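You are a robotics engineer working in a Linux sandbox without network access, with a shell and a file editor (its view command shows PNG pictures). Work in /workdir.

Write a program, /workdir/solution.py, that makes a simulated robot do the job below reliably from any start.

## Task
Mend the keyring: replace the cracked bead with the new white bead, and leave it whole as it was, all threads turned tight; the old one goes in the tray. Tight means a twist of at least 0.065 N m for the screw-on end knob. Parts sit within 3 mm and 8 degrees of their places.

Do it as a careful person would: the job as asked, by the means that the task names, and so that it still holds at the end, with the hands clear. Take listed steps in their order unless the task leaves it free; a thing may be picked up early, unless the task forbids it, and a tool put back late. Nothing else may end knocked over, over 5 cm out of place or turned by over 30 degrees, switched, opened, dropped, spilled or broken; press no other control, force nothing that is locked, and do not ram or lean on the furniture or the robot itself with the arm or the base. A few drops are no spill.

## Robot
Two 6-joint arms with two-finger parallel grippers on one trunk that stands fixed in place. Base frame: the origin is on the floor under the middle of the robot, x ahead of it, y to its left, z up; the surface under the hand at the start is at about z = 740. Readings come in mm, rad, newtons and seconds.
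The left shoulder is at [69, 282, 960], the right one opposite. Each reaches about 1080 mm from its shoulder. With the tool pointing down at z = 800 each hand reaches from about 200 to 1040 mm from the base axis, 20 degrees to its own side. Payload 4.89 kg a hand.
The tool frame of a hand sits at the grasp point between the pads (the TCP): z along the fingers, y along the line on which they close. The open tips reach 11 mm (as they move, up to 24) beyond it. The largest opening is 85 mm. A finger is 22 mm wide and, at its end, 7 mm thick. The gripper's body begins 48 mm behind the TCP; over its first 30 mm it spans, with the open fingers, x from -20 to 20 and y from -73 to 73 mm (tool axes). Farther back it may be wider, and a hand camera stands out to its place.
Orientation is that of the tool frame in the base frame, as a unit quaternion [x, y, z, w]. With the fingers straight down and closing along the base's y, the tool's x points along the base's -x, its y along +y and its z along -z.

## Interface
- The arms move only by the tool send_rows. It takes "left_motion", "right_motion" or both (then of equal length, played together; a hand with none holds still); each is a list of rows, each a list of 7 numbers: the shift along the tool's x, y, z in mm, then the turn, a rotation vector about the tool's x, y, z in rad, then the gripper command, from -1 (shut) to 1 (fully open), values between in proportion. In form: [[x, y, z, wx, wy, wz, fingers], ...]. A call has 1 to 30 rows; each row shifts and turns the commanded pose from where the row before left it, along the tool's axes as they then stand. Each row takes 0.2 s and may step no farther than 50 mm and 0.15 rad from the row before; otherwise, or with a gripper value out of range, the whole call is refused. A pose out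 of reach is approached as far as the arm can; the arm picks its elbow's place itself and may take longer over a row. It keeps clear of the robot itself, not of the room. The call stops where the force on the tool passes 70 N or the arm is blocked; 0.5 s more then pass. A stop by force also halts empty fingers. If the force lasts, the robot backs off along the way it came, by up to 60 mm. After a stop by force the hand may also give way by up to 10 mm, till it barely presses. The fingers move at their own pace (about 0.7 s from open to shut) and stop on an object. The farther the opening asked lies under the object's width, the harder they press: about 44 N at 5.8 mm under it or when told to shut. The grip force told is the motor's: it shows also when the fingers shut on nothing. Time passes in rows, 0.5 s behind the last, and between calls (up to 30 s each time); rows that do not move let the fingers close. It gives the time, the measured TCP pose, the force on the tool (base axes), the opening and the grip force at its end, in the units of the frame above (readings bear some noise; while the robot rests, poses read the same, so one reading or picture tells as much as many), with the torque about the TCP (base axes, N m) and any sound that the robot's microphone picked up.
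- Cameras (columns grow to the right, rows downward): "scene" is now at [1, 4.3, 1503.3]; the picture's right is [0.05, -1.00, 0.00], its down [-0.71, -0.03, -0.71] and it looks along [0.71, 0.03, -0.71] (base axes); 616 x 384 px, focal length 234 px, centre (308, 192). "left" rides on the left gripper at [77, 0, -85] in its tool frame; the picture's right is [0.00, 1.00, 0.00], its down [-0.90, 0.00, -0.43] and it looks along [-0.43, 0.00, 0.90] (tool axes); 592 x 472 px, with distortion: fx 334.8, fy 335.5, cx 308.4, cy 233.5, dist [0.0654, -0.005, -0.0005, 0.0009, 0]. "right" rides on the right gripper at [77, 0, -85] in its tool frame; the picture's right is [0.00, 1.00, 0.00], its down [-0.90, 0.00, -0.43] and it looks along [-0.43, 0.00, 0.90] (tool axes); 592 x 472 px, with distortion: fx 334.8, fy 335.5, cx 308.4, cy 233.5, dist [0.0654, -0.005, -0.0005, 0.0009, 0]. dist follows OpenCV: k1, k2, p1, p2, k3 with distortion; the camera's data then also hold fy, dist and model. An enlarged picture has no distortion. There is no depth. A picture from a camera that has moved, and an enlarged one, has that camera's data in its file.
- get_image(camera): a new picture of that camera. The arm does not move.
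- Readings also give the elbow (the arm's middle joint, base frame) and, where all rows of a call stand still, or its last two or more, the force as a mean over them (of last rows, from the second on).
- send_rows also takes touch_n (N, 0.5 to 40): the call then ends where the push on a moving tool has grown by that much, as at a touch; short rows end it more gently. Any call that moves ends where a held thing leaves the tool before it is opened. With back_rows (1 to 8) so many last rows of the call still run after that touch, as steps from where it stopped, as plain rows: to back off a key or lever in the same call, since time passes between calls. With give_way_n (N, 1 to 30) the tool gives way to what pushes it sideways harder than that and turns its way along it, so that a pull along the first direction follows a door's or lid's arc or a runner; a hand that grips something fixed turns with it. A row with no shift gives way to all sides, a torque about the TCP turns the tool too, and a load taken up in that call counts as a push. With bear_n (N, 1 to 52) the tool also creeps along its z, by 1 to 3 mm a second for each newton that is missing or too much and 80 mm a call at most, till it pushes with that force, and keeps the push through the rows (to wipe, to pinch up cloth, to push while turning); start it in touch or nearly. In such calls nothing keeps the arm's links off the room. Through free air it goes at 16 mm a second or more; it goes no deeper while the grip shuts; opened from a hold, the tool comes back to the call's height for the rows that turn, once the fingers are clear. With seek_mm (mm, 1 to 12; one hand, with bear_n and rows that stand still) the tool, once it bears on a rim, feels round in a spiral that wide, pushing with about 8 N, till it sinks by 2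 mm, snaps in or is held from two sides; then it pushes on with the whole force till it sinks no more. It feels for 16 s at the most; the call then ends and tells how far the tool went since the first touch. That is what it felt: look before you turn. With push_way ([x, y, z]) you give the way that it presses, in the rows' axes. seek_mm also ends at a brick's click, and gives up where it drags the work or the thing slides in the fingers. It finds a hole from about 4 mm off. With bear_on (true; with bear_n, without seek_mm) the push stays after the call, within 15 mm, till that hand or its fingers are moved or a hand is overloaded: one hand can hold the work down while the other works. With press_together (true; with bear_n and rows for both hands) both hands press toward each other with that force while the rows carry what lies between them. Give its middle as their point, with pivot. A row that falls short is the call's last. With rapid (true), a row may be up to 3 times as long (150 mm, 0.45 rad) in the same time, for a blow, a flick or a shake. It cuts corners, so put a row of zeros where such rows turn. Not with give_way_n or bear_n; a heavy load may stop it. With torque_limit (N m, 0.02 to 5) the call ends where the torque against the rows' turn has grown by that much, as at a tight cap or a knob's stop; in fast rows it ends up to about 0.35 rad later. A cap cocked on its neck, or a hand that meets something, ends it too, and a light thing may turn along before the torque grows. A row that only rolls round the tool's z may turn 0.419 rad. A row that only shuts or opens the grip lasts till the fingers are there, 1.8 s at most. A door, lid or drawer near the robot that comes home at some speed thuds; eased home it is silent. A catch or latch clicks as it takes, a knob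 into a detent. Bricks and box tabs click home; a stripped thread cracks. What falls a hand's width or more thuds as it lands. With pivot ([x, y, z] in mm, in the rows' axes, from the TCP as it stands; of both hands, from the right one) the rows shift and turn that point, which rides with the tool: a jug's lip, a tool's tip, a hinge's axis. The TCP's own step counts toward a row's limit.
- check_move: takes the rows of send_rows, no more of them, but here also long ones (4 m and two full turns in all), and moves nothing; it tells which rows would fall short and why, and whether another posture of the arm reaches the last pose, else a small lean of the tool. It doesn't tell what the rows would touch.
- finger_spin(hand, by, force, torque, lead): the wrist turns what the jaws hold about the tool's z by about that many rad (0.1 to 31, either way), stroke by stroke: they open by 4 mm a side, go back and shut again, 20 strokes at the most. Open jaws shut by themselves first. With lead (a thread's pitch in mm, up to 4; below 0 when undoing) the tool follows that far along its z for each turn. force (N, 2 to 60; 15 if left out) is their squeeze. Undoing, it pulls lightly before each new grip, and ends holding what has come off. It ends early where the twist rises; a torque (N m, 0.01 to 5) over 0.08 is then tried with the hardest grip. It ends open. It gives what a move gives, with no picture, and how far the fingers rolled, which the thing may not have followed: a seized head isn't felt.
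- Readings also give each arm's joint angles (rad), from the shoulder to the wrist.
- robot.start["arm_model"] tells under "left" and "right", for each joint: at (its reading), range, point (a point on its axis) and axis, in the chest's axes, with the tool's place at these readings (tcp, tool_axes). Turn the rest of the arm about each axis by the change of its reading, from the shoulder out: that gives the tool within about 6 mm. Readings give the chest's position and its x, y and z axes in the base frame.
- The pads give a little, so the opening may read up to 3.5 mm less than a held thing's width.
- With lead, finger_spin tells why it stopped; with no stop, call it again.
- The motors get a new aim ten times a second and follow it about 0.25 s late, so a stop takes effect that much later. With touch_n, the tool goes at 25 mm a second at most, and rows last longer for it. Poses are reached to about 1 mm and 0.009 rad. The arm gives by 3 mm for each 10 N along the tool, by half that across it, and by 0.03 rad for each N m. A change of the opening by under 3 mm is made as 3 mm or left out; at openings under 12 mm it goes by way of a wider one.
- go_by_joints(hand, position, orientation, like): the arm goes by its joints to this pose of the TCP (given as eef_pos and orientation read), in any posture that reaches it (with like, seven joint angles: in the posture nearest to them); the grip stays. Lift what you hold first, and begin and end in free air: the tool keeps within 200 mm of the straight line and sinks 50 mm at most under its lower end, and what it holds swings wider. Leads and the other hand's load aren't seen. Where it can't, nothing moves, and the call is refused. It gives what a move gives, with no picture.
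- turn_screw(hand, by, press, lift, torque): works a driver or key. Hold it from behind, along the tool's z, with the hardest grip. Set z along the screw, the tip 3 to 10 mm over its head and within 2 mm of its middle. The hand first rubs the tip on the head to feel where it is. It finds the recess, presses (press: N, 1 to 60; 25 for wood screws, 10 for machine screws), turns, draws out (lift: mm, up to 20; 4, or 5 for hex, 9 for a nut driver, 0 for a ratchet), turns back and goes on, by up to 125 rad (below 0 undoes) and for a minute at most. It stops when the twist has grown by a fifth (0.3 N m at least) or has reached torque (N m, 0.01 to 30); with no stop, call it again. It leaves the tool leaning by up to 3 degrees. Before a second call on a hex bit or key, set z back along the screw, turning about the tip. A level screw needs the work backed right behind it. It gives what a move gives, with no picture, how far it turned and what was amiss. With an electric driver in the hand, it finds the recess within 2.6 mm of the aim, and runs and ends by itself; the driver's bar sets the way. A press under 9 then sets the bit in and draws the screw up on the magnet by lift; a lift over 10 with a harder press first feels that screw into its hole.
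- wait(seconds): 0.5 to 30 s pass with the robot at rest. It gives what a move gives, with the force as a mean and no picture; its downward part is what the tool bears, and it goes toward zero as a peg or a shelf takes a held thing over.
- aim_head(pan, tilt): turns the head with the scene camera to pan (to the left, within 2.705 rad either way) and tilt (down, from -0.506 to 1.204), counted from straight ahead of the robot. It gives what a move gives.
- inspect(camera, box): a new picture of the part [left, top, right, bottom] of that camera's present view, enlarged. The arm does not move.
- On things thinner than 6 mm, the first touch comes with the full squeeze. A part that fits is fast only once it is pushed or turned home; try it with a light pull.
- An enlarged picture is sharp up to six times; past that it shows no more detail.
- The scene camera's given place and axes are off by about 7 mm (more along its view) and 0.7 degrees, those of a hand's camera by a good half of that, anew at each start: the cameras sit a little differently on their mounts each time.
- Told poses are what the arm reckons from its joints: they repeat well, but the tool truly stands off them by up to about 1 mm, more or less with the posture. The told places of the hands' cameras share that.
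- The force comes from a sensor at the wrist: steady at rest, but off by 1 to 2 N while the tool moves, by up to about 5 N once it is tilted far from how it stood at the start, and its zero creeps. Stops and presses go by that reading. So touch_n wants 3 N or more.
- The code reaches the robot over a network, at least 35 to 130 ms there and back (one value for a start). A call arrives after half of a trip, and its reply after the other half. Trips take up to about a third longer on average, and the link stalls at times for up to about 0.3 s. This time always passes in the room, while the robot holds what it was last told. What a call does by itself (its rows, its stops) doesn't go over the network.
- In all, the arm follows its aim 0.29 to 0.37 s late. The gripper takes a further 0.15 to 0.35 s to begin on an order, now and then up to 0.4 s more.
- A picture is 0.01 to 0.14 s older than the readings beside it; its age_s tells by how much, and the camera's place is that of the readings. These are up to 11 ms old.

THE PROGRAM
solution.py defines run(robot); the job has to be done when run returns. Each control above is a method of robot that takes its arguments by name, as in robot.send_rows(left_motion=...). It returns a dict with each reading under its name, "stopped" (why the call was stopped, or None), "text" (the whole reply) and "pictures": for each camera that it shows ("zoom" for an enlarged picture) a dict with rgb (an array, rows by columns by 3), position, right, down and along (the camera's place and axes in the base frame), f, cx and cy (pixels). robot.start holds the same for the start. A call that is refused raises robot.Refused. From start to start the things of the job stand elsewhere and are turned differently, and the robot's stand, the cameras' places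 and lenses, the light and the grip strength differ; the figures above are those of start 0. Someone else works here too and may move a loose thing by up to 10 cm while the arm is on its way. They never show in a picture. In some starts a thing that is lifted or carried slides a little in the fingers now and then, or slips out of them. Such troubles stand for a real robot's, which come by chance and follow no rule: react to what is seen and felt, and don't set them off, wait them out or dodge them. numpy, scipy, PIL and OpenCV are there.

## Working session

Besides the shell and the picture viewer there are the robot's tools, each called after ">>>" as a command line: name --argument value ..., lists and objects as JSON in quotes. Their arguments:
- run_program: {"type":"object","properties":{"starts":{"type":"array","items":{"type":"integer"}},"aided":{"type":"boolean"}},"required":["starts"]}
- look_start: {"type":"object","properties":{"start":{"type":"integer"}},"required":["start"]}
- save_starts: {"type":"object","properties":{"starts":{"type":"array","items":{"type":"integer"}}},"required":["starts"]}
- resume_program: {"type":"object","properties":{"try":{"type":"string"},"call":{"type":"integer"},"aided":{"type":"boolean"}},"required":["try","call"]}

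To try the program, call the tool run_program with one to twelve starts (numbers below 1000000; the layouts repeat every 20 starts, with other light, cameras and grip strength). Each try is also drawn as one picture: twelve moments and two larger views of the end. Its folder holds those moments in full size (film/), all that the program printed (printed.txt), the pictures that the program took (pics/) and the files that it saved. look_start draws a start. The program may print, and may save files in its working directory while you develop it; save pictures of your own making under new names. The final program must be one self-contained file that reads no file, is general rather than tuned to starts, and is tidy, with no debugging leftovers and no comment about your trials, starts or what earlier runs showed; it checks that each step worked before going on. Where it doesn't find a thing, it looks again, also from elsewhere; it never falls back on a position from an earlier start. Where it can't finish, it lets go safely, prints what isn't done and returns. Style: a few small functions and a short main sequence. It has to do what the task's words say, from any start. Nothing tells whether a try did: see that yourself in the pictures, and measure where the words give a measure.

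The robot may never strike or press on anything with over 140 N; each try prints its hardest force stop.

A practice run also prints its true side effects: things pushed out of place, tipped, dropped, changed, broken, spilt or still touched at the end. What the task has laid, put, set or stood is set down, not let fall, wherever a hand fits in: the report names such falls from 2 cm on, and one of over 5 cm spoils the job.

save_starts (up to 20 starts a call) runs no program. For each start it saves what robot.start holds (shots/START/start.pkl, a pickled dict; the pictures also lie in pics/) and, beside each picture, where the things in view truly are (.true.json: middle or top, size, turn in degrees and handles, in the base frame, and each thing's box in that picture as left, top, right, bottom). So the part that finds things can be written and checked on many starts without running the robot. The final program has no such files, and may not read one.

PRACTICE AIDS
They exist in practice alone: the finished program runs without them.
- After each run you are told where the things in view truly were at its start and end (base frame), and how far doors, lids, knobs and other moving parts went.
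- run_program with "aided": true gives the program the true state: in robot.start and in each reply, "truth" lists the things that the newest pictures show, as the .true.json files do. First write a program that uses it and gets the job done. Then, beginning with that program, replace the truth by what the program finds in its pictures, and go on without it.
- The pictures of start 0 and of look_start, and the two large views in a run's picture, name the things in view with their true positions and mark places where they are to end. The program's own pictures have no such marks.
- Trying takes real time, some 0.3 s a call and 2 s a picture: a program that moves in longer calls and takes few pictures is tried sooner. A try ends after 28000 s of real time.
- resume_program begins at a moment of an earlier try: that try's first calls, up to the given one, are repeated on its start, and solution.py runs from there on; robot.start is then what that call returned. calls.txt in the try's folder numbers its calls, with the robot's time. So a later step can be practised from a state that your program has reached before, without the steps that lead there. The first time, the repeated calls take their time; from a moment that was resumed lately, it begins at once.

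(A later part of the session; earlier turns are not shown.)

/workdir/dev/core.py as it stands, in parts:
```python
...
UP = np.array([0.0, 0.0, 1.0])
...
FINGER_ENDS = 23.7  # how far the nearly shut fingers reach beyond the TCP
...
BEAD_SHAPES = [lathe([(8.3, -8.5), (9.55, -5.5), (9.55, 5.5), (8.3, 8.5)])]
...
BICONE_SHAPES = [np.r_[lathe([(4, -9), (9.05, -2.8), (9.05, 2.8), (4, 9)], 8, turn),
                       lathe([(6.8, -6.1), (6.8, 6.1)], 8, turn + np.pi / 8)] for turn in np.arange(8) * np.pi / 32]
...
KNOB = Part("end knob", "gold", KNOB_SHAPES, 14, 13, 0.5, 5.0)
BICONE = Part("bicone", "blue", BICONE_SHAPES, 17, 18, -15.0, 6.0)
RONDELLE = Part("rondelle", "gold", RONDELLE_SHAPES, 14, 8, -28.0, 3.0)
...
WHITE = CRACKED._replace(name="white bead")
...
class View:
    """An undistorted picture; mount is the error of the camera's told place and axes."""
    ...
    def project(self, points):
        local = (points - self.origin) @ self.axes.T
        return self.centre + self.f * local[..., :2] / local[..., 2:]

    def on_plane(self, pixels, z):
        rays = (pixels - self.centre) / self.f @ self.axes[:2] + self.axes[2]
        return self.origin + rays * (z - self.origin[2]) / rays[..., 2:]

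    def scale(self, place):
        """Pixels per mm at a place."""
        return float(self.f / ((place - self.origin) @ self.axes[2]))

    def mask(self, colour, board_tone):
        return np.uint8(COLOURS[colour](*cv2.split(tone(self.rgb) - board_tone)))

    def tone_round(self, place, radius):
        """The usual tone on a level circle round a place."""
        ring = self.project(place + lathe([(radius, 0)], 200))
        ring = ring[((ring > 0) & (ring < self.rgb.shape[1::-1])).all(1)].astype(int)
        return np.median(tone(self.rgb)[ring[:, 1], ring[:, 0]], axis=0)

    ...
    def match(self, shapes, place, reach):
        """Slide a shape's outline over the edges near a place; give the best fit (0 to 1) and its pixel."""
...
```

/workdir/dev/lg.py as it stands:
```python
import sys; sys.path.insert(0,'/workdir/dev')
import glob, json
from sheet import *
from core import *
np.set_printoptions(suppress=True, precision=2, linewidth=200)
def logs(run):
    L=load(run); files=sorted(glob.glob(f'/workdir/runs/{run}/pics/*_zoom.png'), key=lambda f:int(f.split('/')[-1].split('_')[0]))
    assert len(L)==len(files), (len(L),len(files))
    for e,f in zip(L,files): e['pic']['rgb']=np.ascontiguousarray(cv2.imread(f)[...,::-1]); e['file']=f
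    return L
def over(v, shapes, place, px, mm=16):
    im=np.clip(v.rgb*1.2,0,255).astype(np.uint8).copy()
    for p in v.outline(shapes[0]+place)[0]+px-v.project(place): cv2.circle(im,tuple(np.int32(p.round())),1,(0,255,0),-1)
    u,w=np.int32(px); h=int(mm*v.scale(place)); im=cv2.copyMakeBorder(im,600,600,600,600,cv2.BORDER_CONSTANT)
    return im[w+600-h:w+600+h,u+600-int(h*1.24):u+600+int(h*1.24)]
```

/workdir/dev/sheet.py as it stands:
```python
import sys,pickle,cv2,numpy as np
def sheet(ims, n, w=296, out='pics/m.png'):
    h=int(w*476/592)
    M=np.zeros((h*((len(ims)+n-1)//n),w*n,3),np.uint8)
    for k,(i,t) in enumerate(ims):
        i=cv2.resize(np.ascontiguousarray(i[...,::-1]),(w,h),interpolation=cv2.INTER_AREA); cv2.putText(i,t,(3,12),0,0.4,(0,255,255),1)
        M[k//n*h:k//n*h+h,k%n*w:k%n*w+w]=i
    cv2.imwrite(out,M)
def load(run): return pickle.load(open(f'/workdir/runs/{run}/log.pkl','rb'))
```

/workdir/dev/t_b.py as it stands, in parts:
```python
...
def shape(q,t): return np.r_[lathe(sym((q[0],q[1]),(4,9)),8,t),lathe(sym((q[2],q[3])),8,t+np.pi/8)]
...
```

>>> run_program --starts '[20,21,22,24,25,27,28,29,30,31]'

```text
start 20: the program ran to its end; ended at 559 s after 339 calls; force stops 0; side effects: none; picture: runs/013_start20/film.png
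truly, at the start (base frame, mm): keyring bar middle [752.0, 2.0, 805.0], turned 0.0 degrees; large blue bicone middle [752.0, 2.0, 792.0], turned 0.0 degrees; gold rondelle middle [752.0, 2.0, 805.0], turned 0.0 degrees; white bead middle [647.0, -73.0, 756.0], turned -19.0 degrees; gold rondelle middle [752.0, 2.0, 830.0], turned 0.0 degrees; large blue bicone middle [752.0, 2.0, 843.0], turned 0.0 degrees; screw-on end knob middle [752.0, 2.0, 858.0], turned 0.0 degrees; cracked bead middle [752.0, 2.0, 817.0], turned 0.0 degrees; tray top [902.0, -3.0, 752.0], turned 0.0 degrees; green bead middle [602.0, -58.0, 756.0], turned 0.0 degrees; yellow bead middle [577.0, -3.0, 756.0], turned 0.0 degrees; keyring leaflet middle [698.0, 271.0, 873.0], turned 1.0 degrees; mending board middle [752.0, -38.0, 747.0], turned 0.0 degrees; slotted keyring holder middle [752.0, 2.0, 764.0], turned 0.0 degrees
truly, at the end (base frame, mm): keyring bar middle [751.0, 2.0, 805.0], turned -1.0 degrees; large blue bicone middle [751.0, 2.0, 792.0], turned -1.0 degrees; gold rondelle middle [751.0, 2.0, 805.0], turned -1.0 degrees; white bead middle [618.0, -14.0, 756.0], turned -33.0 degrees; gold rondelle middle [750.0, 2.0, 830.0], turned 1.0 degrees; large blue bicone middle [750.0, 2.0, 843.0], turned 2.0 degrees; screw-on end knob middle [751.0, 2.0, 858.0], turned 146.0 degrees; cracked bead middle [900.0, -5.0, 760.0], turned 39.0 degrees; tray top [902.0, -3.0, 752.0], turned 0.0 degrees; green bead middle [750.0, 3.0, 817.0], turned -2.0 degrees; yellow bead middle [577.0, -3.0, 756.0], turned 0.0 degrees; slotted keyring holder middle [752.0, 2.0, 764.0], turned 0.0 degrees; mending board middle [752.0, -38.0, 747.0], turned 0.0 degrees; tray middle [902.0, -3.0, 758.0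], turned 0.0 degrees; keyring leaflet middle [698.0, 271.0, 873.0], turned 1.0 degrees
Trying again: the white bead has moved.
The keyring is mended and the cracked bead is in the tray.

start 21: the program ran to its end; ended at 582 s after 362 calls; force stops 0; side effects: none; picture: runs/013_start21/film.png
truly, at the start (base frame, mm): keyring bar middle [802.0, 52.0, 805.0], turned 0.0 degrees; large blue bicone middle [802.0, 52.0, 792.0], turned 0.0 degrees; gold rondelle middle [802.0, 52.0, 805.0], turned 0.0 degrees; white bead middle [710.0, 4.0, 756.0], turned 135.0 degrees; gold rondelle middle [802.0, 52.0, 830.0], turned 0.0 degrees; large blue bicone middle [802.0, 52.0, 843.0], turned 0.0 degrees; screw-on end knob middle [802.0, 52.0, 858.0], turned 0.0 degrees; cracked bead middle [802.0, 52.0, 817.0], turned 0.0 degrees; tray top [952.0, 47.0, 752.0], turned 0.0 degrees; green bead middle [652.0, -8.0, 756.0], turned 0.0 degrees; yellow bead middle [627.0, 47.0, 756.0], turned 0.0 degrees; mending board middle [802.0, 12.0, 747.0], turned 0.0 degrees; slotted keyring holder middle [802.0, 52.0, 764.0], turned 0.0 degrees; keyring leaflet middle [827.0, 298.0, 873.0], turned 4.0 degrees
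truly, at the end (base frame, mm): keyring bar middle [802.0, 52.0, 805.0], turned 0.0 degrees; large blue bicone middle [802.0, 52.0, 792.0], turned 0.0 degrees; gold rondelle middle [802.0, 52.0, 805.0], turned 0.0 degrees; white bead middle [802.0, 52.0, 817.0], turned 134.0 degrees; gold rondelle middle [802.0, 52.0, 830.0], turned 1.0 degrees; large blue bicone middle [802.0, 52.0, 843.0], turned 0.0 degrees; screw-on end knob middle [802.0, 52.0, 858.0], turned 104.0 degrees; cracked bead middle [953.0, 48.0, 760.0], turned 26.0 degrees; tray top [952.0, 47.0, 752.0], turned 0.0 degrees; green bead middle [652.0, -8.0, 756.0], turned 0.0 degrees; yellow bead middle [627.0, 47.0, 756.0], turned 0.0 degrees; slotted keyring holder middle [802.0, 52.0, 764.0], turned 0.0 degrees; mending board middle [802.0, 12.0, 747.0], turned 0.0 degrees; tray middle [952.0, 47.0, 758.0], turned 0.0 degrees; keyring leaflet middle [827.0, 298.0, 873.0], turned 4.0 degrees
Trying again: the end knob has moved.
The keyring is mended and the cracked bead is in the tray.

start 22: the program ran to its end; ended at 601 s after 364 calls; force stops 0; side effects: none; picture: runs/013_start22/film.png
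truly, at the start (base frame, mm): keyring bar middle [752.0, 2.0, 805.0], turned 0.0 degrees; large blue bicone middle [752.0, 2.0, 792.0], turned 0.0 degrees; gold rondelle middle [752.0, 2.0, 805.0], turned 0.0 degrees; white bead middle [561.0, -51.0, 756.0], turned -37.0 degrees; gold rondelle middle [752.0, 2.0, 830.0], turned 0.0 degrees; large blue bicone middle [752.0, 2.0, 843.0], turned 0.0 degrees; screw-on end knob middle [752.0, 2.0, 858.0], turned 0.0 degrees; cracked bead middle [752.0, 2.0, 817.0], turned 0.0 degrees; tray top [902.0, -3.0, 752.0], turned 0.0 degrees; keyring leaflet middle [796.0, 269.0, 873.0], turned 7.0 degrees; green bead middle [602.0, -58.0, 756.0], turned 0.0 degrees; yellow bead middle [577.0, -3.0, 756.0], turned 0.0 degrees; slotted keyring holder middle [752.0, 2.0, 764.0], turned 0.0 degrees; mending board middle [752.0, -38.0, 747.0], turned 0.0 degrees
truly, at the end (base frame, mm): keyring bar middle [751.0, 2.0, 805.0], turned 2.0 degrees; large blue bicone middle [751.0, 2.0, 792.0], turned 2.0 degrees; gold rondelle middle [751.0, 2.0, 805.0], turned 2.0 degrees; white bead middle [751.0, 2.0, 817.0], turned -36.0 degrees; gold rondelle middle [751.0, 2.0, 830.0], turned 15.0 degrees; large blue bicone middle [751.0, 2.0, 843.0], turned 2.0 degrees; screw-on end knob middle [751.0, 2.0, 858.0], turned 122.0 degrees; cracked bead middle [901.0, -5.0, 760.0], turned 15.0 degrees; tray top [902.0, -3.0, 752.0], turned 0.0 degrees; green bead middle [602.0, -58.0, 756.0], turned 0.0 degrees; yellow bead middle [577.0, -3.0, 756.0], turned 0.0 degrees; slotted keyring holder middle [752.0, 2.0, 764.0], turned 0.0 degrees; mending board middle [752.0, -38.0, 747.0], turned 0.0 degrees; tray middle [902.0, -3.0, 758.0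], turned 0.0 degrees; keyring leaflet middle [796.0, 269.0, 873.0], turned 7.0 degrees
Trying again: the rondelle sticks on the bar.
The keyring is mended and the cracked bead is in the tray.

start 24: the program ran to its end; ended at 476 s after 319 calls; force stops 0; side effects: none; picture: runs/013_start24/film.png
truly, at the start (base frame, mm): keyring bar middle [802.0, 52.0, 805.0], turned 0.0 degrees; large blue bicone middle [802.0, 52.0, 792.0], turned 0.0 degrees; gold rondelle middle [802.0, 52.0, 805.0], turned 0.0 degrees; white bead middle [703.0, -52.0, 756.0], turned -115.0 degrees; gold rondelle middle [802.0, 52.0, 830.0], turned 0.0 degrees; large blue bicone middle [802.0, 52.0, 843.0], turned 0.0 degrees; cracked bead middle [802.0, 52.0, 817.0], turned 0.0 degrees; tray top [952.0, 47.0, 752.0], turned 0.0 degrees; keyring leaflet middle [750.0, 287.0, 873.0], turned -3.0 degrees; green bead middle [652.0, -8.0, 756.0], turned 0.0 degrees; yellow bead middle [627.0, 47.0, 756.0], turned 0.0 degrees; slotted keyring holder middle [802.0, 52.0, 764.0], turned 0.0 degrees; mending board middle [802.0, 12.0, 747.0], turned 0.0 degrees
truly, at the end (base frame, mm): keyring bar middle [802.0, 52.0, 805.0], turned 2.0 degrees; large blue bicone middle [802.0, 52.0, 792.0], turned 2.0 degrees; gold rondelle middle [802.0, 52.0, 805.0], turned 2.0 degrees; white bead middle [801.0, 52.0, 817.0], turned -113.0 degrees; gold rondelle middle [802.0, 52.0, 830.0], turned 0.0 degrees; large blue bicone middle [827.0, -59.0, 756.0], turned 18.0 degrees; screw-on end knob middle [777.0, -51.0, 755.0], turned -139.0 degrees; cracked bead middle [954.0, 51.0, 760.0], turned 41.0 degrees; tray top [952.0, 47.0, 752.0], turned 0.0 degrees; green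 bead middle [652.0, -8.0, 756.0], turned 0.0 degrees; yellow bead middle [627.0, 47.0, 756.0], turned 0.0 degrees; slotted keyring holder middle [802.0, 52.0, 764.0], turned 0.0 degrees; mending board middle [802.0, 12.0, 747.0], turned 0.0 degrees; keyring leaflet middle [750.0, 287.0, 873.0], turned -3.0 degrees; tray middle [952.0, 47.0, 758.0], turned 0.0 degrees
Trying again: the bicone has moved.
Trying again: the bicone does not go onto the bar.
Trying again: the bicone does not stand on the board.
Trying again: the bicone has moved.
The job stops, as the bicone does not stay in sight. Not done: put on the bicone, put on the end knob, tighten the end knob.

start 25: the program ran to its end; ended at 569 s after 347 calls; force stops 0; side effects: none; picture: runs/013_start25/film.png
truly, at the start (base frame, mm): keyring bar middle [802.0, 52.0, 805.0], turned 0.0 degrees; large blue bicone middle [802.0, 52.0, 792.0], turned 0.0 degrees; white bead middle [598.0, 3.0, 756.0], turned -59.0 degrees; gold rondelle middle [802.0, 52.0, 830.0], turned 0.0 degrees; large blue bicone middle [802.0, 52.0, 843.0], turned 0.0 degrees; screw-on end knob middle [802.0, 52.0, 858.0], turned 0.0 degrees; cracked bead middle [802.0, 52.0, 817.0], turned 0.0 degrees; tray top [952.0, 47.0, 752.0], turned 0.0 degrees; keyring leaflet middle [729.0, 315.0, 873.0], turned -3.0 degrees; green bead middle [652.0, -8.0, 756.0], turned 0.0 degrees; yellow bead middle [627.0, 47.0, 756.0], turned 0.0 degrees
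truly, at the end (base frame, mm): keyring bar middle [802.0, 52.0, 805.0], turned 1.0 degrees; large blue bicone middle [802.0, 52.0, 792.0], turned 1.0 degrees; white bead middle [802.0, 52.0, 817.0], turned -61.0 degrees; gold rondelle middle [802.0, 53.0, 830.0], turned 1.0 degrees; large blue bicone middle [802.0, 52.0, 843.0], turned 1.0 degrees; screw-on end knob middle [802.0, 52.0, 858.0], turned 121.0 degrees; cracked bead middle [953.0, 49.0, 760.0], turned 39.0 degrees; tray top [952.0, 47.0, 752.0], turned 0.0 degrees; green bead middle [652.0, -8.0, 756.0], turned 0.0 degrees; yellow bead middle [627.0, 47.0, 756.0], turned 0.0 degrees; slotted keyring holder middle [802.0, 52.0, 764.0], turned 0.0 degrees; mending board middle [802.0, 12.0, 747.0], turned 0.0 degrees; tray middle [952.0, 47.0, 758.0], turned 0.0 degrees; keyring leaflet middle [729.0, 315.0, 873.0], turned -3.0 degrees
The keyring is mended and the cracked bead is in the tray.

start 27: the program ran to its end; ended at 552 s after 338 calls; force stops 0; side effects: none; picture: runs/013_start27/film.png
truly, at the start (base frame, mm): keyring bar middle [752.0, 2.0, 805.0], turned 0.0 degrees; large blue bicone middle [752.0, 2.0, 792.0], turned 0.0 degrees; gold rondelle middle [752.0, 2.0, 805.0], turned 0.0 degrees; white bead middle [594.0, -92.0, 756.0], turned -7.0 degrees; gold rondelle middle [752.0, 2.0, 830.0], turned 0.0 degrees; large blue bicone middle [752.0, 2.0, 843.0], turned 0.0 degrees; screw-on end knob middle [752.0, 2.0, 858.0], turned 0.0 degrees; cracked bead middle [752.0, 2.0, 817.0], turned 0.0 degrees; tray top [902.0, -3.0, 752.0], turned 0.0 degrees; keyring leaflet middle [660.0, 235.0, 873.0], turned 1.0 degrees; green bead middle [602.0,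 -58.0, 756.0], turned 0.0 degrees; yellow bead middle [577.0, -3.0, 756.0], turned 0.0 degrees; slotted keyring holder middle [752.0, 2.0, 764.0], turned 0.0 degrees; mending board middle [752.0, -38.0, 747.0], turned 0.0 degrees
truly, at the end (base frame, mm): keyring bar middle [752.0, 2.0, 805.0], turned 1.0 degrees; large blue bicone middle [752.0, 2.0, 792.0], turned 1.0 degrees; gold rondelle middle [752.0, 2.0, 805.0], turned 1.0 degrees; white bead middle [752.0, 3.0, 817.0], turned -8.0 degrees; gold rondelle middle [751.0, 3.0, 830.0], turned 2.0 degrees; large blue bicone middle [752.0, 3.0, 843.0], turned 0.0 degrees; screw-on end knob middle [752.0, 2.0, 858.0], turned 122.0 degrees; cracked bead middle [901.0, -5.0, 760.0], turned 16.0 degrees; tray top [902.0, -3.0, 752.0], turned 0.0 degrees; green bead middle [602.0, -58.0, 756.0], turned 0.0 degrees; yellow bead middle [577.0, -3.0, 756.0], turned 0.0 degrees; slotted keyring holder middle [752.0, 2.0, 764.0], turned 0.0 degrees; mending board middle [752.0, -38.0, 747.0], turned 0.0 degrees; keyring leaflet middle [660.0, 235.0, 873.0], turned 1.0 degrees; tray middle [902.0, -3.0, 758.0], turned 0.0 degrees
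The keyring is mended and the cracked bead is in the tray.

start 28: the program ran to its end; ended at 531 s after 326 calls; force stops 0; side effects: none; picture: runs/013_start28/film.png
truly, at the start (base frame, mm): keyring bar middle [752.0, 2.0, 805.0], turned 0.0 degrees; large blue bicone middle [752.0, 2.0, 792.0], turned 0.0 degrees; gold rondelle middle [752.0, 2.0, 805.0], turned 0.0 degrees; white bead middle [661.0, -93.0, 756.0], turned -138.0 degrees; gold rondelle middle [752.0, 2.0, 830.0], turned 0.0 degrees; large blue bicone middle [752.0, 2.0, 843.0], turned 0.0 degrees; screw-on end knob middle [752.0, 2.0, 858.0], turned 0.0 degrees; cracked bead middle [752.0, 2.0, 817.0], turned 0.0 degrees; tray top [902.0, -3.0, 752.0], turned 0.0 degrees; keyring leaflet middle [825.0, 234.0, 873.0], turned -2.0 degrees; yellow bead middle [577.0, -3.0, 756.0], turned 0.0 degrees; green bead middle [602.0, -58.0, 756.0], turned 0.0 degrees; slotted keyring holder middle [752.0, 2.0, 764.0], turned 0.0 degrees; mending board middle [752.0, -38.0, 747.0], turned 0.0 degrees
truly, at the end (base frame, mm): keyring bar middle [753.0, 2.0, 805.0], turned -1.0 degrees; large blue bicone middle [753.0, 2.0, 792.0], turned -1.0 degrees; gold rondelle middle [753.0, 2.0, 805.0], turned -1.0 degrees; white bead middle [752.0, 2.0, 817.0], turned -142.0 degrees; gold rondelle middle [752.0, 3.0, 830.0], turned -1.0 degrees; large blue bicone middle [752.0, 2.0, 843.0], turned -1.0 degrees; screw-on end knob middle [753.0, 2.0, 858.0], turned 150.0 degrees; cracked bead middle [900.0, -5.0, 760.0], turned 40.0 degrees; tray top [902.0, -3.0, 752.0], turned 0.0 degrees; green bead middle [602.0, -58.0, 756.0], turned 0.0 degrees; yellow bead middle [577.0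, -3.0, 756.0], turned 0.0 degrees; slotted keyring holder middle [752.0, 2.0, 764.0], turned 0.0 degrees; mending board middle [752.0, -38.0, 747.0], turned 0.0 degrees; tray middle [902.0, -3.0, 758.0], turned 0.0 degrees; keyring leaflet middle [825.0, 234.0, 873.0], turned -2.0 degrees
The keyring is mended and the cracked bead is in the tray.

start 29: the program ran to its end; ended at 552 s after 334 calls; force stops 0; side effects: none; picture: runs/013_start29/film.png
truly, at the start (base frame, mm): keyring bar middle [752.0, 2.0, 805.0], turned 0.0 degrees; large blue bicone middle [752.0, 2.0, 792.0], turned 0.0 degrees; gold rondelle middle [752.0, 2.0, 805.0], turned 0.0 degrees; white bead middle [559.0, -71.0, 756.0], turned 79.0 degrees; gold rondelle middle [752.0, 2.0, 830.0], turned 0.0 degrees; large blue bicone middle [752.0, 2.0, 843.0], turned 0.0 degrees; screw-on end knob middle [752.0, 2.0, 858.0], turned 0.0 degrees; cracked bead middle [752.0, 2.0, 817.0], turned 0.0 degrees; tray top [902.0, -3.0, 752.0], turned 0.0 degrees; keyring leaflet middle [663.0, 249.0, 873.0], turned 6.0 degrees; green bead middle [602.0, -58.0, 756.0], turned 0.0 degrees; mending board middle [752.0, -38.0, 747.0], turned 0.0 degrees; yellow bead middle [577.0, -3.0, 756.0], turned 0.0 degrees; slotted keyring holder middle [752.0, 2.0, 764.0], turned 0.0 degrees
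truly, at the end (base frame, mm): keyring bar middle [752.0, 2.0, 805.0], turned 1.0 degrees; large blue bicone middle [752.0, 2.0, 792.0], turned 1.0 degrees; gold rondelle middle [752.0, 2.0, 805.0], turned 0.0 degrees; white bead middle [753.0, 2.0, 817.0], turned 75.0 degrees; gold rondelle middle [752.0, 2.0, 830.0], turned 2.0 degrees; large blue bicone middle [752.0, 2.0, 843.0], turned 1.0 degrees; screw-on end knob middle [752.0, 2.0, 858.0], turned 122.0 degrees; cracked bead middle [899.0, -5.0, 760.0], turned 39.0 degrees; tray top [902.0, -3.0, 752.0], turned 0.0 degrees; green bead middle [602.0, -58.0, 756.0], turned 0.0 degrees; yellow bead middle [577.0, -3.0, 756.0], turned 0.0 degrees; slotted keyring holder middle [752.0, 2.0, 764.0], turned 0.0 degrees; mending board middle [752.0, -38.0, 747.0], turned 0.0 degrees; keyring leaflet middle [663.0, 249.0, 873.0], turned 6.0 degrees; tray middle [902.0, -3.0, 758.0], turned 0.0 degrees
The keyring is mended and the cracked bead is in the tray.

start 30: the program ran to its end; ended at 558 s after 345 calls; force stops 0; side effects: none; picture: runs/013_start30/film.png
truly, at the start (base frame, mm): keyring bar middle [802.0, 52.0, 805.0], turned 0.0 degrees; large blue bicone middle [802.0, 52.0, 792.0], turned 0.0 degrees; gold rondelle middle [802.0, 52.0, 805.0], turned 0.0 degrees; white bead middle [697.0, 10.0, 756.0], turned -175.0 degrees; gold rondelle middle [802.0, 52.0, 830.0], turned 0.0 degrees; large blue bicone middle [802.0, 52.0, 843.0], turned 0.0 degrees; screw-on end knob middle [802.0, 52.0, 858.0], turned 0.0 degrees; cracked bead middle [802.0, 52.0, 817.0], turned 0.0 degrees; tray top [952.0, 47.0, 752.0], turned 0.0 degrees; keyring leaflet middle [727.0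, 312.0, 873.0], turned -5.0 degrees; yellow bead middle [627.0, 47.0, 756.0], turned 0.0 degrees; slotted keyring holder middle [802.0, 52.0, 764.0], turned 0.0 degrees; green bead middle [652.0, -8.0, 756.0], turned 0.0 degrees; mending board middle [802.0, 12.0, 747.0], turned 0.0 degrees
truly, at the end (base frame, mm): keyring bar middle [802.0, 52.0, 805.0], turned -1.0 degrees; large blue bicone middle [802.0, 52.0, 792.0], turned -1.0 degrees; gold rondelle middle [802.0, 52.0, 805.0], turned -1.0 degrees; white bead middle [801.0, 52.0, 817.0], turned -176.0 degrees; gold rondelle middle [801.0, 52.0, 830.0], turned 0.0 degrees; large blue bicone middle [801.0, 52.0, 843.0], turned -1.0 degrees; screw-on end knob middle [802.0, 52.0, 858.0], turned 133.0 degrees; cracked bead middle [954.0, 46.0, 760.0], turned 36.0 degrees; tray top [952.0, 47.0, 752.0], turned 0.0 degrees; green bead middle [652.0, -8.0, 756.0], turned 0.0 degrees; yellow bead middle [627.0, 47.0, 756.0], turned 0.0 degrees; slotted keyring holder middle [802.0, 52.0, 764.0], turned 0.0 degrees; mending board middle [802.0, 12.0, 747.0], turned 0.0 degrees; keyring leaflet middle [727.0, 312.0, 873.0], turned -5.0 degrees; tray middle [952.0, 47.0, 758.0], turned 0.0 degrees
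The keyring is mended and the cracked bead is in the tray.

start 31: the program ran to its end; ended at 564 s after 339 calls; force stops 0; side effects: none; picture: runs/013_start31/film.png
truly, at the start (base frame, mm): keyring bar middle [752.0, 2.0, 805.0], turned 0.0 degrees; large blue bicone middle [752.0, 2.0, 792.0], turned 0.0 degrees; white bead middle [650.0, -92.0, 756.0], turned -119.0 degrees; cracked bead middle [752.0, 2.0, 817.0], turned 0.0 degrees; tray top [902.0, -3.0, 752.0], turned 0.0 degrees; keyring leaflet middle [635.0, 239.0, 873.0], turned 1.0 degrees; green bead middle [602.0, -58.0, 756.0], turned 0.0 degrees; yellow bead middle [577.0, -3.0, 756.0], turned 0.0 degrees
truly, at the end (base frame, mm): keyring bar middle [751.0, 2.0, 805.0], turned 2.0 degrees; large blue bicone middle [751.0, 2.0, 792.0], turned 2.0 degrees; gold rondelle middle [751.0, 2.0, 805.0], turned 2.0 degrees; white bead middle [751.0, 2.0, 817.0], turned -113.0 degrees; gold rondelle middle [751.0, 2.0, 830.0], turned 1.0 degrees; large blue bicone middle [751.0, 2.0, 843.0], turned 0.0 degrees; screw-on end knob middle [751.0, 2.0, 858.0], turned 115.0 degrees; cracked bead middle [901.0, -5.0, 760.0], turned 38.0 degrees; tray top [902.0, -3.0, 752.0], turned 0.0 degrees; green bead middle [602.0, -58.0, 756.0], turned 0.0 degrees; yellow bead middle [577.0, -3.0, 756.0], turned 0.0 degrees; slotted keyring holder middle [752.0, 2.0, 764.0], turned 0.0 degrees; mending board middle [752.0, -38.0, 747.0], turned 0.0 degrees; keyring leaflet middle [635.0, 239.0, 873.0], turned 1.0 degrees; tray middle [902.0, -3.0, 758.0], turned 0.0 degrees
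The keyring is mended and the cracked bead is in the tray.
```

```bash
cd /workdir; cat > dev/pp.py <<'EOF'
import sys,glob; sys.path.insert(0,'/workdir/dev')
from sheet import *
run,a,b=sys.argv[1],int(sys.argv[2]),int(sys.argv[3])
files=sorted(glob.glob(f'/workdir/runs/{run}/pics/*_zoom.png'), key=lambda f:int(f.split('/')[-1].split('_')[0]))
print(len(files))
sheet([(cv2.imread(f)[...,::-1],f"{i+a} {f.split('/')[-1][:4]}") for i,f in enumerate(files[a:b])],int(sys.argv[4]) if len(sys.argv)>4 else 6,int(sys.argv[5]) if len(sys.argv)>5 else 220)
EOF
ls runs/013_start24/pics/*_zoom.png | wc -l; python dev/pp.py 013_start24 52 82; sed -n 255,319p runs/013_start24/calls.txt | cut -c1-170
```

```text
69
69
255 371.8 s send_rows
256 376.6 s send_rows
257 376.9 s inspect
258 379.0 s send_rows
259 383.1 s send_rows
260 383.9 s send_rows
261 385.4 s send_rows
262 387.6 s send_rows
263 390.1 s send_rows
264 391.2 s send_rows
265 391.2 s inspect
266 391.4 s inspect
267 392.9 s send_rows
268 396.5 s send_rows
269 397.7 s send_rows
270 401.4 s send_rows
271 402.7 s send_rows
272 406.4 s send_rows
273 407.6 s send_rows
274 411.3 s send_rows
275 412.6 s send_rows
276 416.2 s send_rows
277 417.5 s send_rows
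278 420.9 s send_rows
279 422.2 s send_rows
280 426.0 s send_rows
281 427.1 s send_rows
282 427.9 s send_rows
283 428.0 s inspect
284 430.1 s send_rows
285 436.9 s send_rows
286 440.1 s send_rows
287 441.7 s send_rows
288 443.2 s send_rows
289 443.3 s inspect
290 445.5 s send_rows
291 447.6 s send_rows
292 447.6 s inspect
293 447.8 s check_move
294 449.9 s send_rows
295 449.9 s inspect
296 450.1 s inspect
297 450.5 s check_move
298 452.3 s send_rows
299 457.1 s send_rows
300 457.2 s inspect
301 459.4 s send_rows
302 460.7 s send_rows
303 460.7 s inspect
304 460.9 s check_move
305 462.1 s send_rows
306 462.2 s inspect
307 462.3 s inspect
308 463.4 s send_rows
309 465.0 s send_rows
310 466.9 s send_rows
311 467.0 s inspect
312 467.1 s inspect
313 467.5 s check_move
314 471.0 s send_rows
315 471.1 s inspect
316 471.2 s inspect
317 472.2 s send_rows
318 473.9 s send_rows
319 475.7 s send_rows
```

View /workdir/pics/m.png

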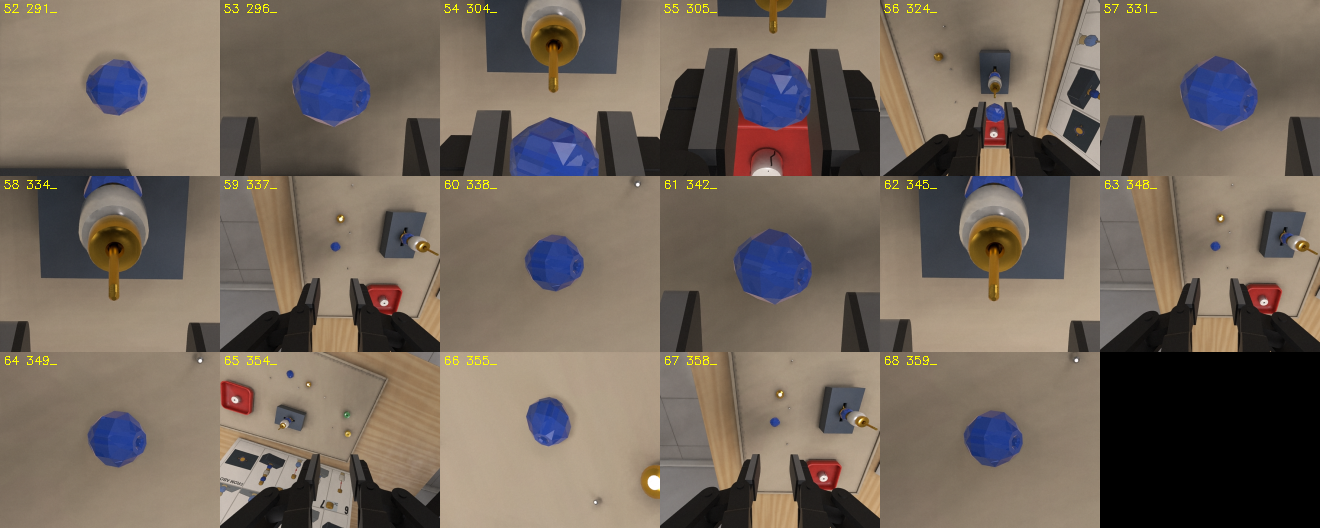

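```bash
cd /workdir && python dev/pp.py 013_start24 17 53
```

```text
69
```

View /workdir/pics/m.png

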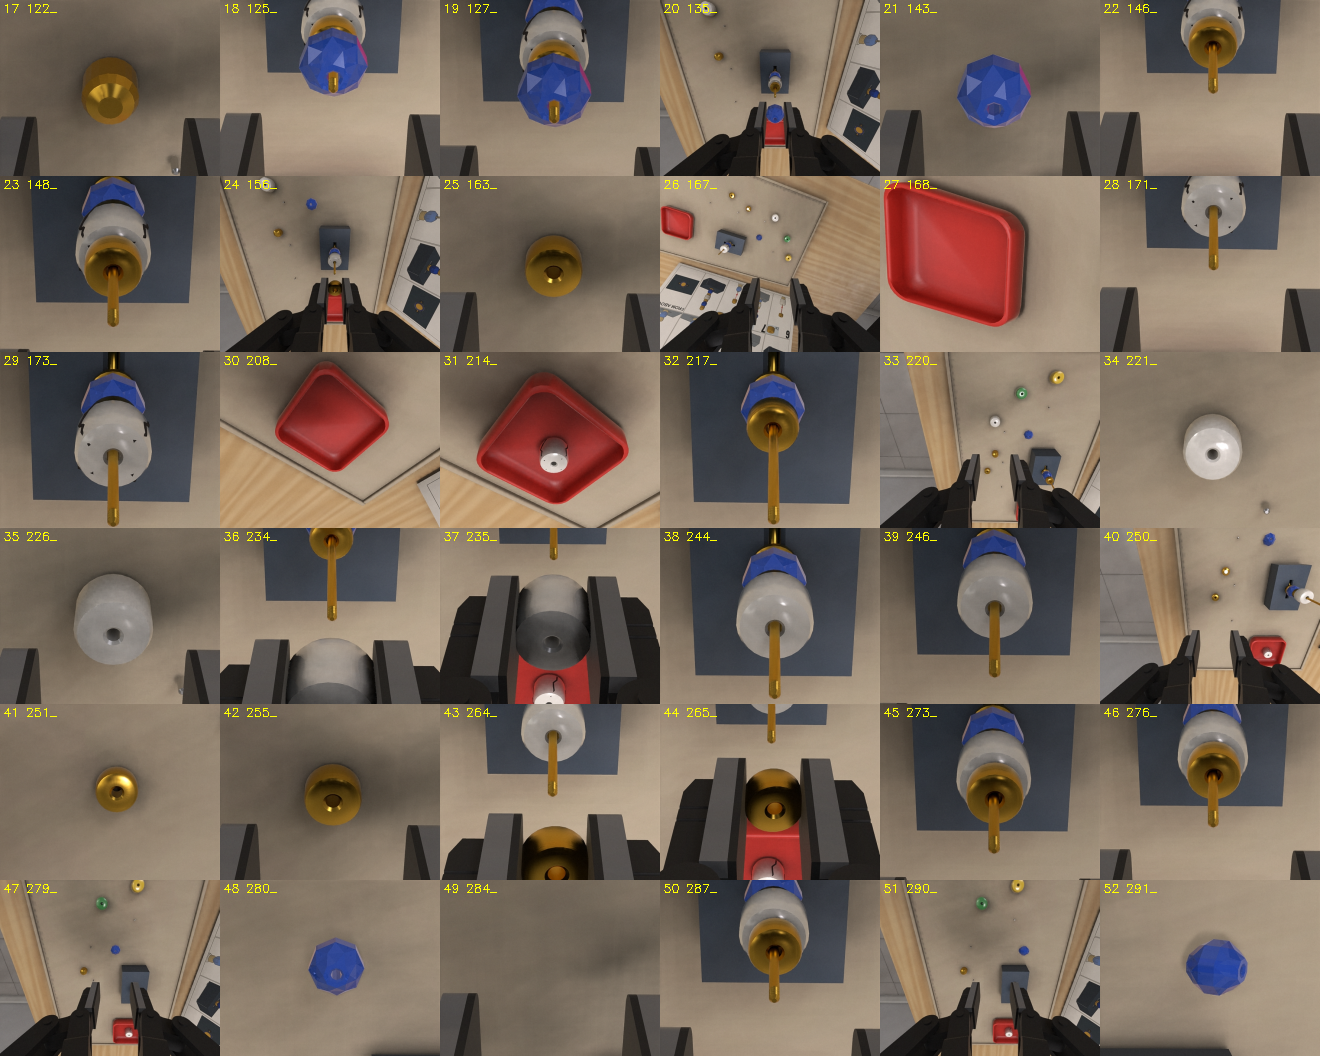

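```bash
cd /workdir && python dev/pp.py 013_start20 32 44 && cp pics/m.png pics/m1.png && python dev/pp.py 013_start22 39 57 && python -c "
import cv2,numpy as np
cv2.imwrite('pics/m.png',np.vstack([cv2.imread('pics/m1.png'),cv2.imread('pics/m.png')]))"
```

```text
67
70
```

View /workdir/pics/m.png

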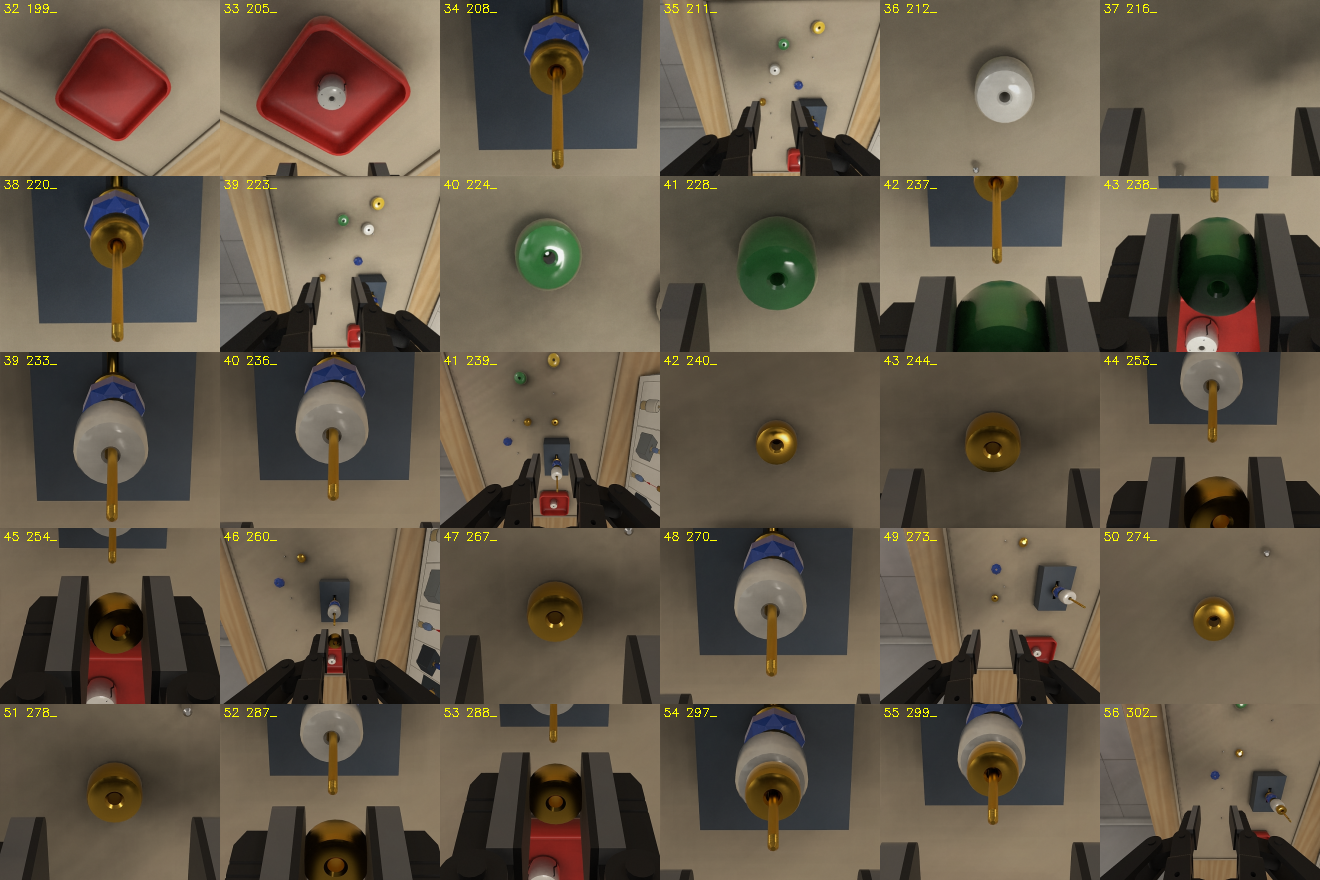

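```bash
cd /workdir
python - <<'EOF'
import pickle,numpy as np
s=pickle.load(open('/workdir/shots/0/start.pkl','rb'))
print(s['arm_model']['right']['range'], s['arm_model']['right']['point'][0])
EOF
cat > dev/t_tip.py <<'EOF'
from lg import *
def views(run):
    files=sorted(glob.glob(f'/workdir/runs/{run}/pics/*_zoom.png'), key=lambda f:int(f.split('/')[-1].split('_')[0]))
    out=[]
    for f in files:
        p=json.load(open(f[:-4]+'.json')); p['rgb']=np.ascontiguousarray(cv2.imread(f)[...,::-1]); out.append(p)
    return out
def tipped(shape,h,tilt,az):
    p=Rotation.from_euler('zyz',[np.pi/8,tilt,az]).apply(shape)
    return p-UP*(p[:,2].min()+h/2)
if __name__=='__main__':
    P=views('013_start24'); print({k:v for k,v in P[52].items() if k!='rgb'})
    ims=[]
    for i in (21,48,52,53,57,60,61,64,66,68):
        v=View(P[i]); m=v.mask('blue',np.array([-.25,.03,5])); px=np.argwhere(m).mean(0)[::-1]; place=v.on_plane(px,757)
        row=f"{i} up {v.match(BICONE_SHAPES,place,2)[0]:.2f}"; best=(0,)
        for tilt in (43,50,53,57,65,90):
            r=[(v.match([tipped(BICONE_SHAPES[0],18,np.radians(tilt),np.radians(az))],place,2),az) for az in range(0,360,10)]
            r.sort(key=lambda x:-x[0][0]); (f,px),az=r[0]
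            sec=[x for x in r if abs((x[1]-az+180)%360-180)>25][0]
            row+=f" | {tilt}: {f:.2f}@{az} ({sec[0][0]:.2f}@{sec[1]})"
            if f>best[0]: best=(f,px,tilt,az)
        print(row)
        ims.append((over(v,[tipped(BICONE_SHAPES[0],18,np.radians(best[2]),np.radians(best[3]))],place,best[1],12),f'{i} {best[2]} {best[3]}'))
    sheet(ims,4,330)
EOF
python dev/t_tip.py
```

```text
[[-2.96706, 2.96706], [-1.65806, 1.95477], [0.0, 0.0], [0.03491, 2.86234], [-1.15192, 4.76475], [-2.96706, 2.96706], [-3.05433, 3.05433]] [60.0, -420.0, 0.0]
{'position': [654.4, 13.3, 992.3], 'right': [-0.0004, 1.0, 0.0017], 'down': [0.9034, -0.0002, 0.4287], 'along': [0.4287, 0.0016, -0.9034], 'f': 2005.0, 'cx': -141.7, 'cy': 490.6, 'age_s': 0.02}
21 up 0.80 | 43: 0.58@210 (0.58@160) | 50: 0.62@210 (0.59@160) | 53: 0.62@210 (0.61@150) | 57: 0.63@150 (0.62@210) | 65: 0.64@160 (0.60@210) | 90: 0.55@160 (0.55@340)
48 up 0.70 | 43: 0.65@160 (0.60@200) | 50: 0.60@160 (0.57@200) | 53: 0.56@160 (0.55@200) | 57: 0.53@160 (0.52@200) | 65: 0.48@160 (0.47@200) | 90: 0.44@70 (0.44@250)
52 up 0.51 | 43: 0.65@100 (0.50@170) | 50: 0.72@100 (0.51@220) | 53: 0.71@90 (0.50@220) | 57: 0.76@90 (0.51@220) | 65: 0.73@90 (0.53@220) | 90: 0.75@80 (0.75@260)
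53 up 0.50 | 43: 0.55@100 (0.54@270) | 50: 0.63@90 (0.55@210) | 53: 0.72@90 (0.54@210) | 57: 0.76@90 (0.54@160) | 65: 0.69@90 (0.53@220) | 90: 0.54@70 (0.54@250)
57 up 0.48 | 43: 0.55@210 (0.53@100) | 50: 0.61@90 (0.53@210) | 53: 0.69@90 (0.52@210) | 57: 0.74@90 (0.52@150) | 65: 0.66@90 (0.53@160) | 90: 0.51@70 (0.51@250)
60 up 0.51 | 43: 0.65@100 (0.57@270) | 50: 0.68@100 (0.63@250) | 53: 0.70@90 (0.69@250) | 57: 0.75@250 (0.70@90) | 65: 0.72@250 (0.65@90) | 90: 0.55@80 (0.55@260)
61 up 0.49 | 43: 0.54@210 (0.53@160) | 50: 0.62@90 (0.53@210) | 53: 0.69@90 (0.52@160) | 57: 0.74@90 (0.52@150) | 65: 0.66@90 (0.53@160) | 90: 0.51@70 (0.51@250)
64 up 0.51 | 43: 0.65@100 (0.57@130) | 50: 0.68@90 (0.62@250) | 53: 0.70@90 (0.68@250) | 57: 0.74@250 (0.70@90) | 65: 0.72@250 (0.65@90) | 90: 0.56@80 (0.56@260)
66 up 0.51 | 43: 0.63@100 (0.57@130) | 50: 0.66@100 (0.56@160) | 53: 0.68@90 (0.58@250) | 57: 0.71@90 (0.63@250) | 65: 0.70@90 (0.69@250) | 90: 0.62@80 (0.62@260)
68 up 0.52 | 43: 0.65@100 (0.57@130) | 50: 0.68@100 (0.63@250) | 53: 0.69@90 (0.69@250) | 57: 0.74@250 (0.70@90) | 65: 0.71@250 (0.65@90) | 90: 0.56@80 (0.56@260)
```

View /workdir/pics/m.png

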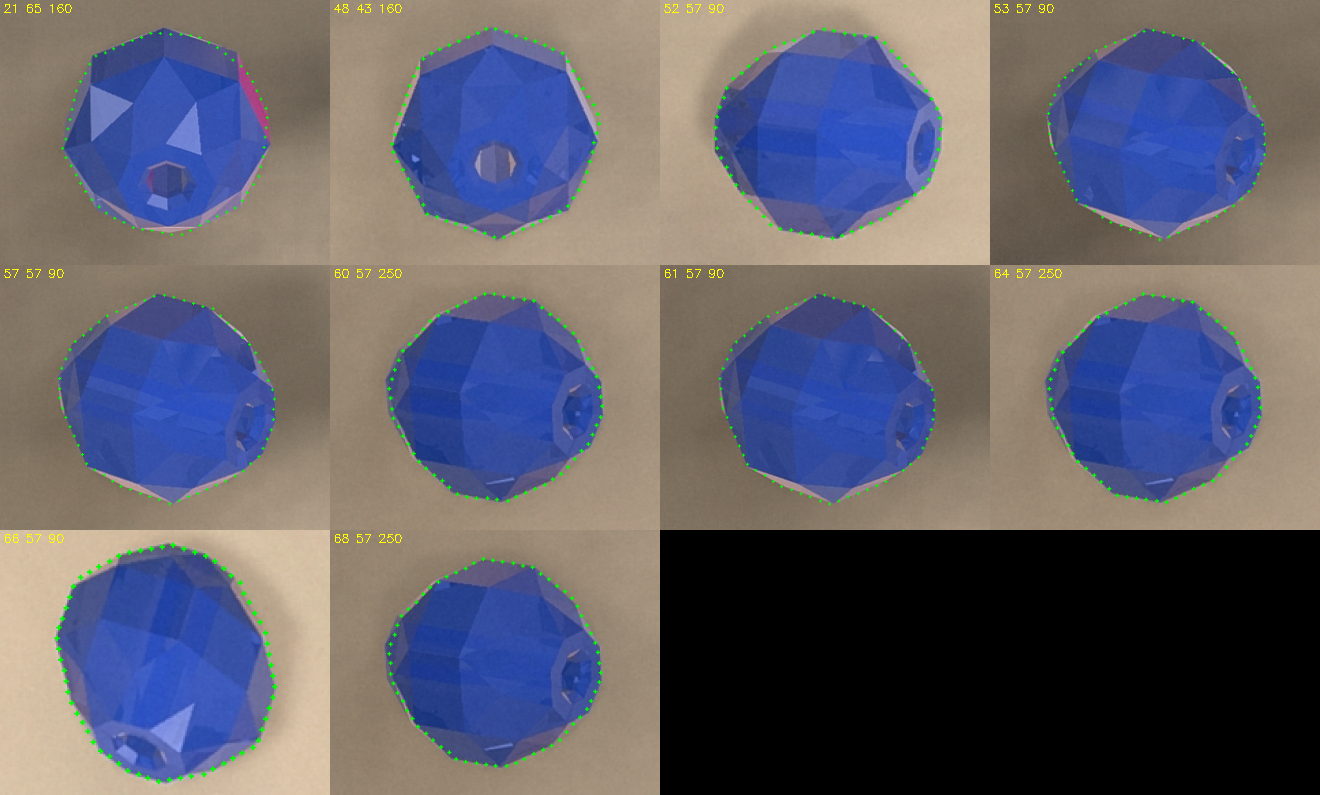

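```bash
cd /workdir && cat > dev/t_col.py <<'EOF'
from t_tip import *
N={'end knob':('screw',KNOB),'bicone':('large',BICONE),'rondelle':('gold',RONDELLE),'white bead':('white',WHITE)}
R={}
for d in sorted(glob.glob('/workdir/runs/01[12]_start*')):
    L=logs(d.split('/')[-1])
    for e in L:
        t=e['tag'].split('/')[-1]
        v=View(e['pic'])
        if t.startswith('identify'):
            key,part=N[t.split(':')[1]]
            c=[np.array(x['centre']) for x in e['truth'] if x['name'].startswith(key) and 'centre' in x and x['centre'][2]<765]
            if not c or abs(v.project(c[0])-np.array(v.rgb.shape[1::-1])/2).max()>8*v.scale(c[0]): continue
            f,px=v.match(part.shapes,c[0],7); place=v.on_plane(px,c[0][2])
            R.setdefault(part.name,[]).append(v.tone_round(place,5)-v.tone_round(place,17))
        if t.startswith('spot_part'):
            for x in e['truth']:
                if x['name'] in('green bead','yellow bead'):
                    c=np.array(x['centre']); px=v.project(c)
                    if (px>40).all() and px[0]<v.rgb.shape[1]-40 and px[1]<v.centre[1]:
                        f,px=v.match(BEAD_SHAPES,c,7); place=v.on_plane(px,c[2])
                        R.setdefault(x['name'],[]).append(v.tone_round(place,5)-v.tone_round(place,17))
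P=views('013_start20'); v=View(P[40]); f,px=v.match(BEAD_SHAPES,np.array([602,-58,756.5]),7); place=v.on_plane(px,756.5); print('green',v.tone_round(place,5)-v.tone_round(place,17))
for k,a in R.items():
    a=np.array(a); a=np.c_[a,a[:,0]+a[:,2]/2]; print(k,len(a),'\n',np.percentile(a,[0,5,50,95,100],axis=0).T)
EOF
python dev/t_col.py
```

```text
Traceback (most recent call last):
  File "/workdir/dev/t_col.py", line 10, in <module>
    key,part=N[t.split(':')[1]]
             ~^^^^^^^^^^^^^^^^^
KeyError: 'cracked bead'
```

```bash
cd /workdir && sed -i "s/'white bead':('white',WHITE)}/'white bead':('white',WHITE),'cracked bead':('xx',WHITE)}/" dev/t_col.py && python dev/t_col.py
```

```text
green [ 0.3   0.47 -0.26]
green bead 56 
 [[ 0.23  0.24  0.27  0.29  0.3 ]
 [ 0.26  0.29  0.38  0.44  0.45]
 [-0.36 -0.32 -0.19 -0.09 -0.08]
 [ 0.07  0.08  0.18  0.21  0.24]]
yellow bead 45 
 [[-0.91 -0.87 -0.66 -0.28 -0.25]
 [ 0.18  0.19  0.28  0.36  0.39]
 [-0.13 -0.1   0.06  0.15  0.17]
 [-0.97 -0.92 -0.62 -0.26 -0.23]]
end knob 37 
 [[-1.22 -1.19 -1.1  -1.07 -1.06]
 [ 0.35  0.35  0.36  0.39  0.39]
 [-0.65 -0.62 -0.39 -0.26 -0.18]
 [-1.45 -1.44 -1.32 -1.22 -1.2 ]]
bicone 37 
 [[ 0.92  1.01  1.16  1.24  1.25]
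 [-0.2  -0.2  -0.19 -0.18 -0.16]
 [-0.6  -0.55 -0.3  -0.15 -0.05]
 [ 0.79  0.82  0.99  1.13  1.19]]
rondelle 40 
 [[-1.18 -1.11 -1.06 -1.01 -0.99]
 [ 0.34  0.35  0.36  0.38  0.39]
 [-0.67 -0.64 -0.49 -0.24 -0.18]
 [-1.51 -1.4  -1.31 -1.13 -1.08]]
white bead 35 
 [[ 0.14  0.15  0.18  0.23  0.33]
 [-0.03 -0.03 -0.02 -0.02 -0.  ]
 [ 0.21  0.22  0.37  0.5   0.59]
 [ 0.26  0.27  0.38  0.45  0.48]]
```

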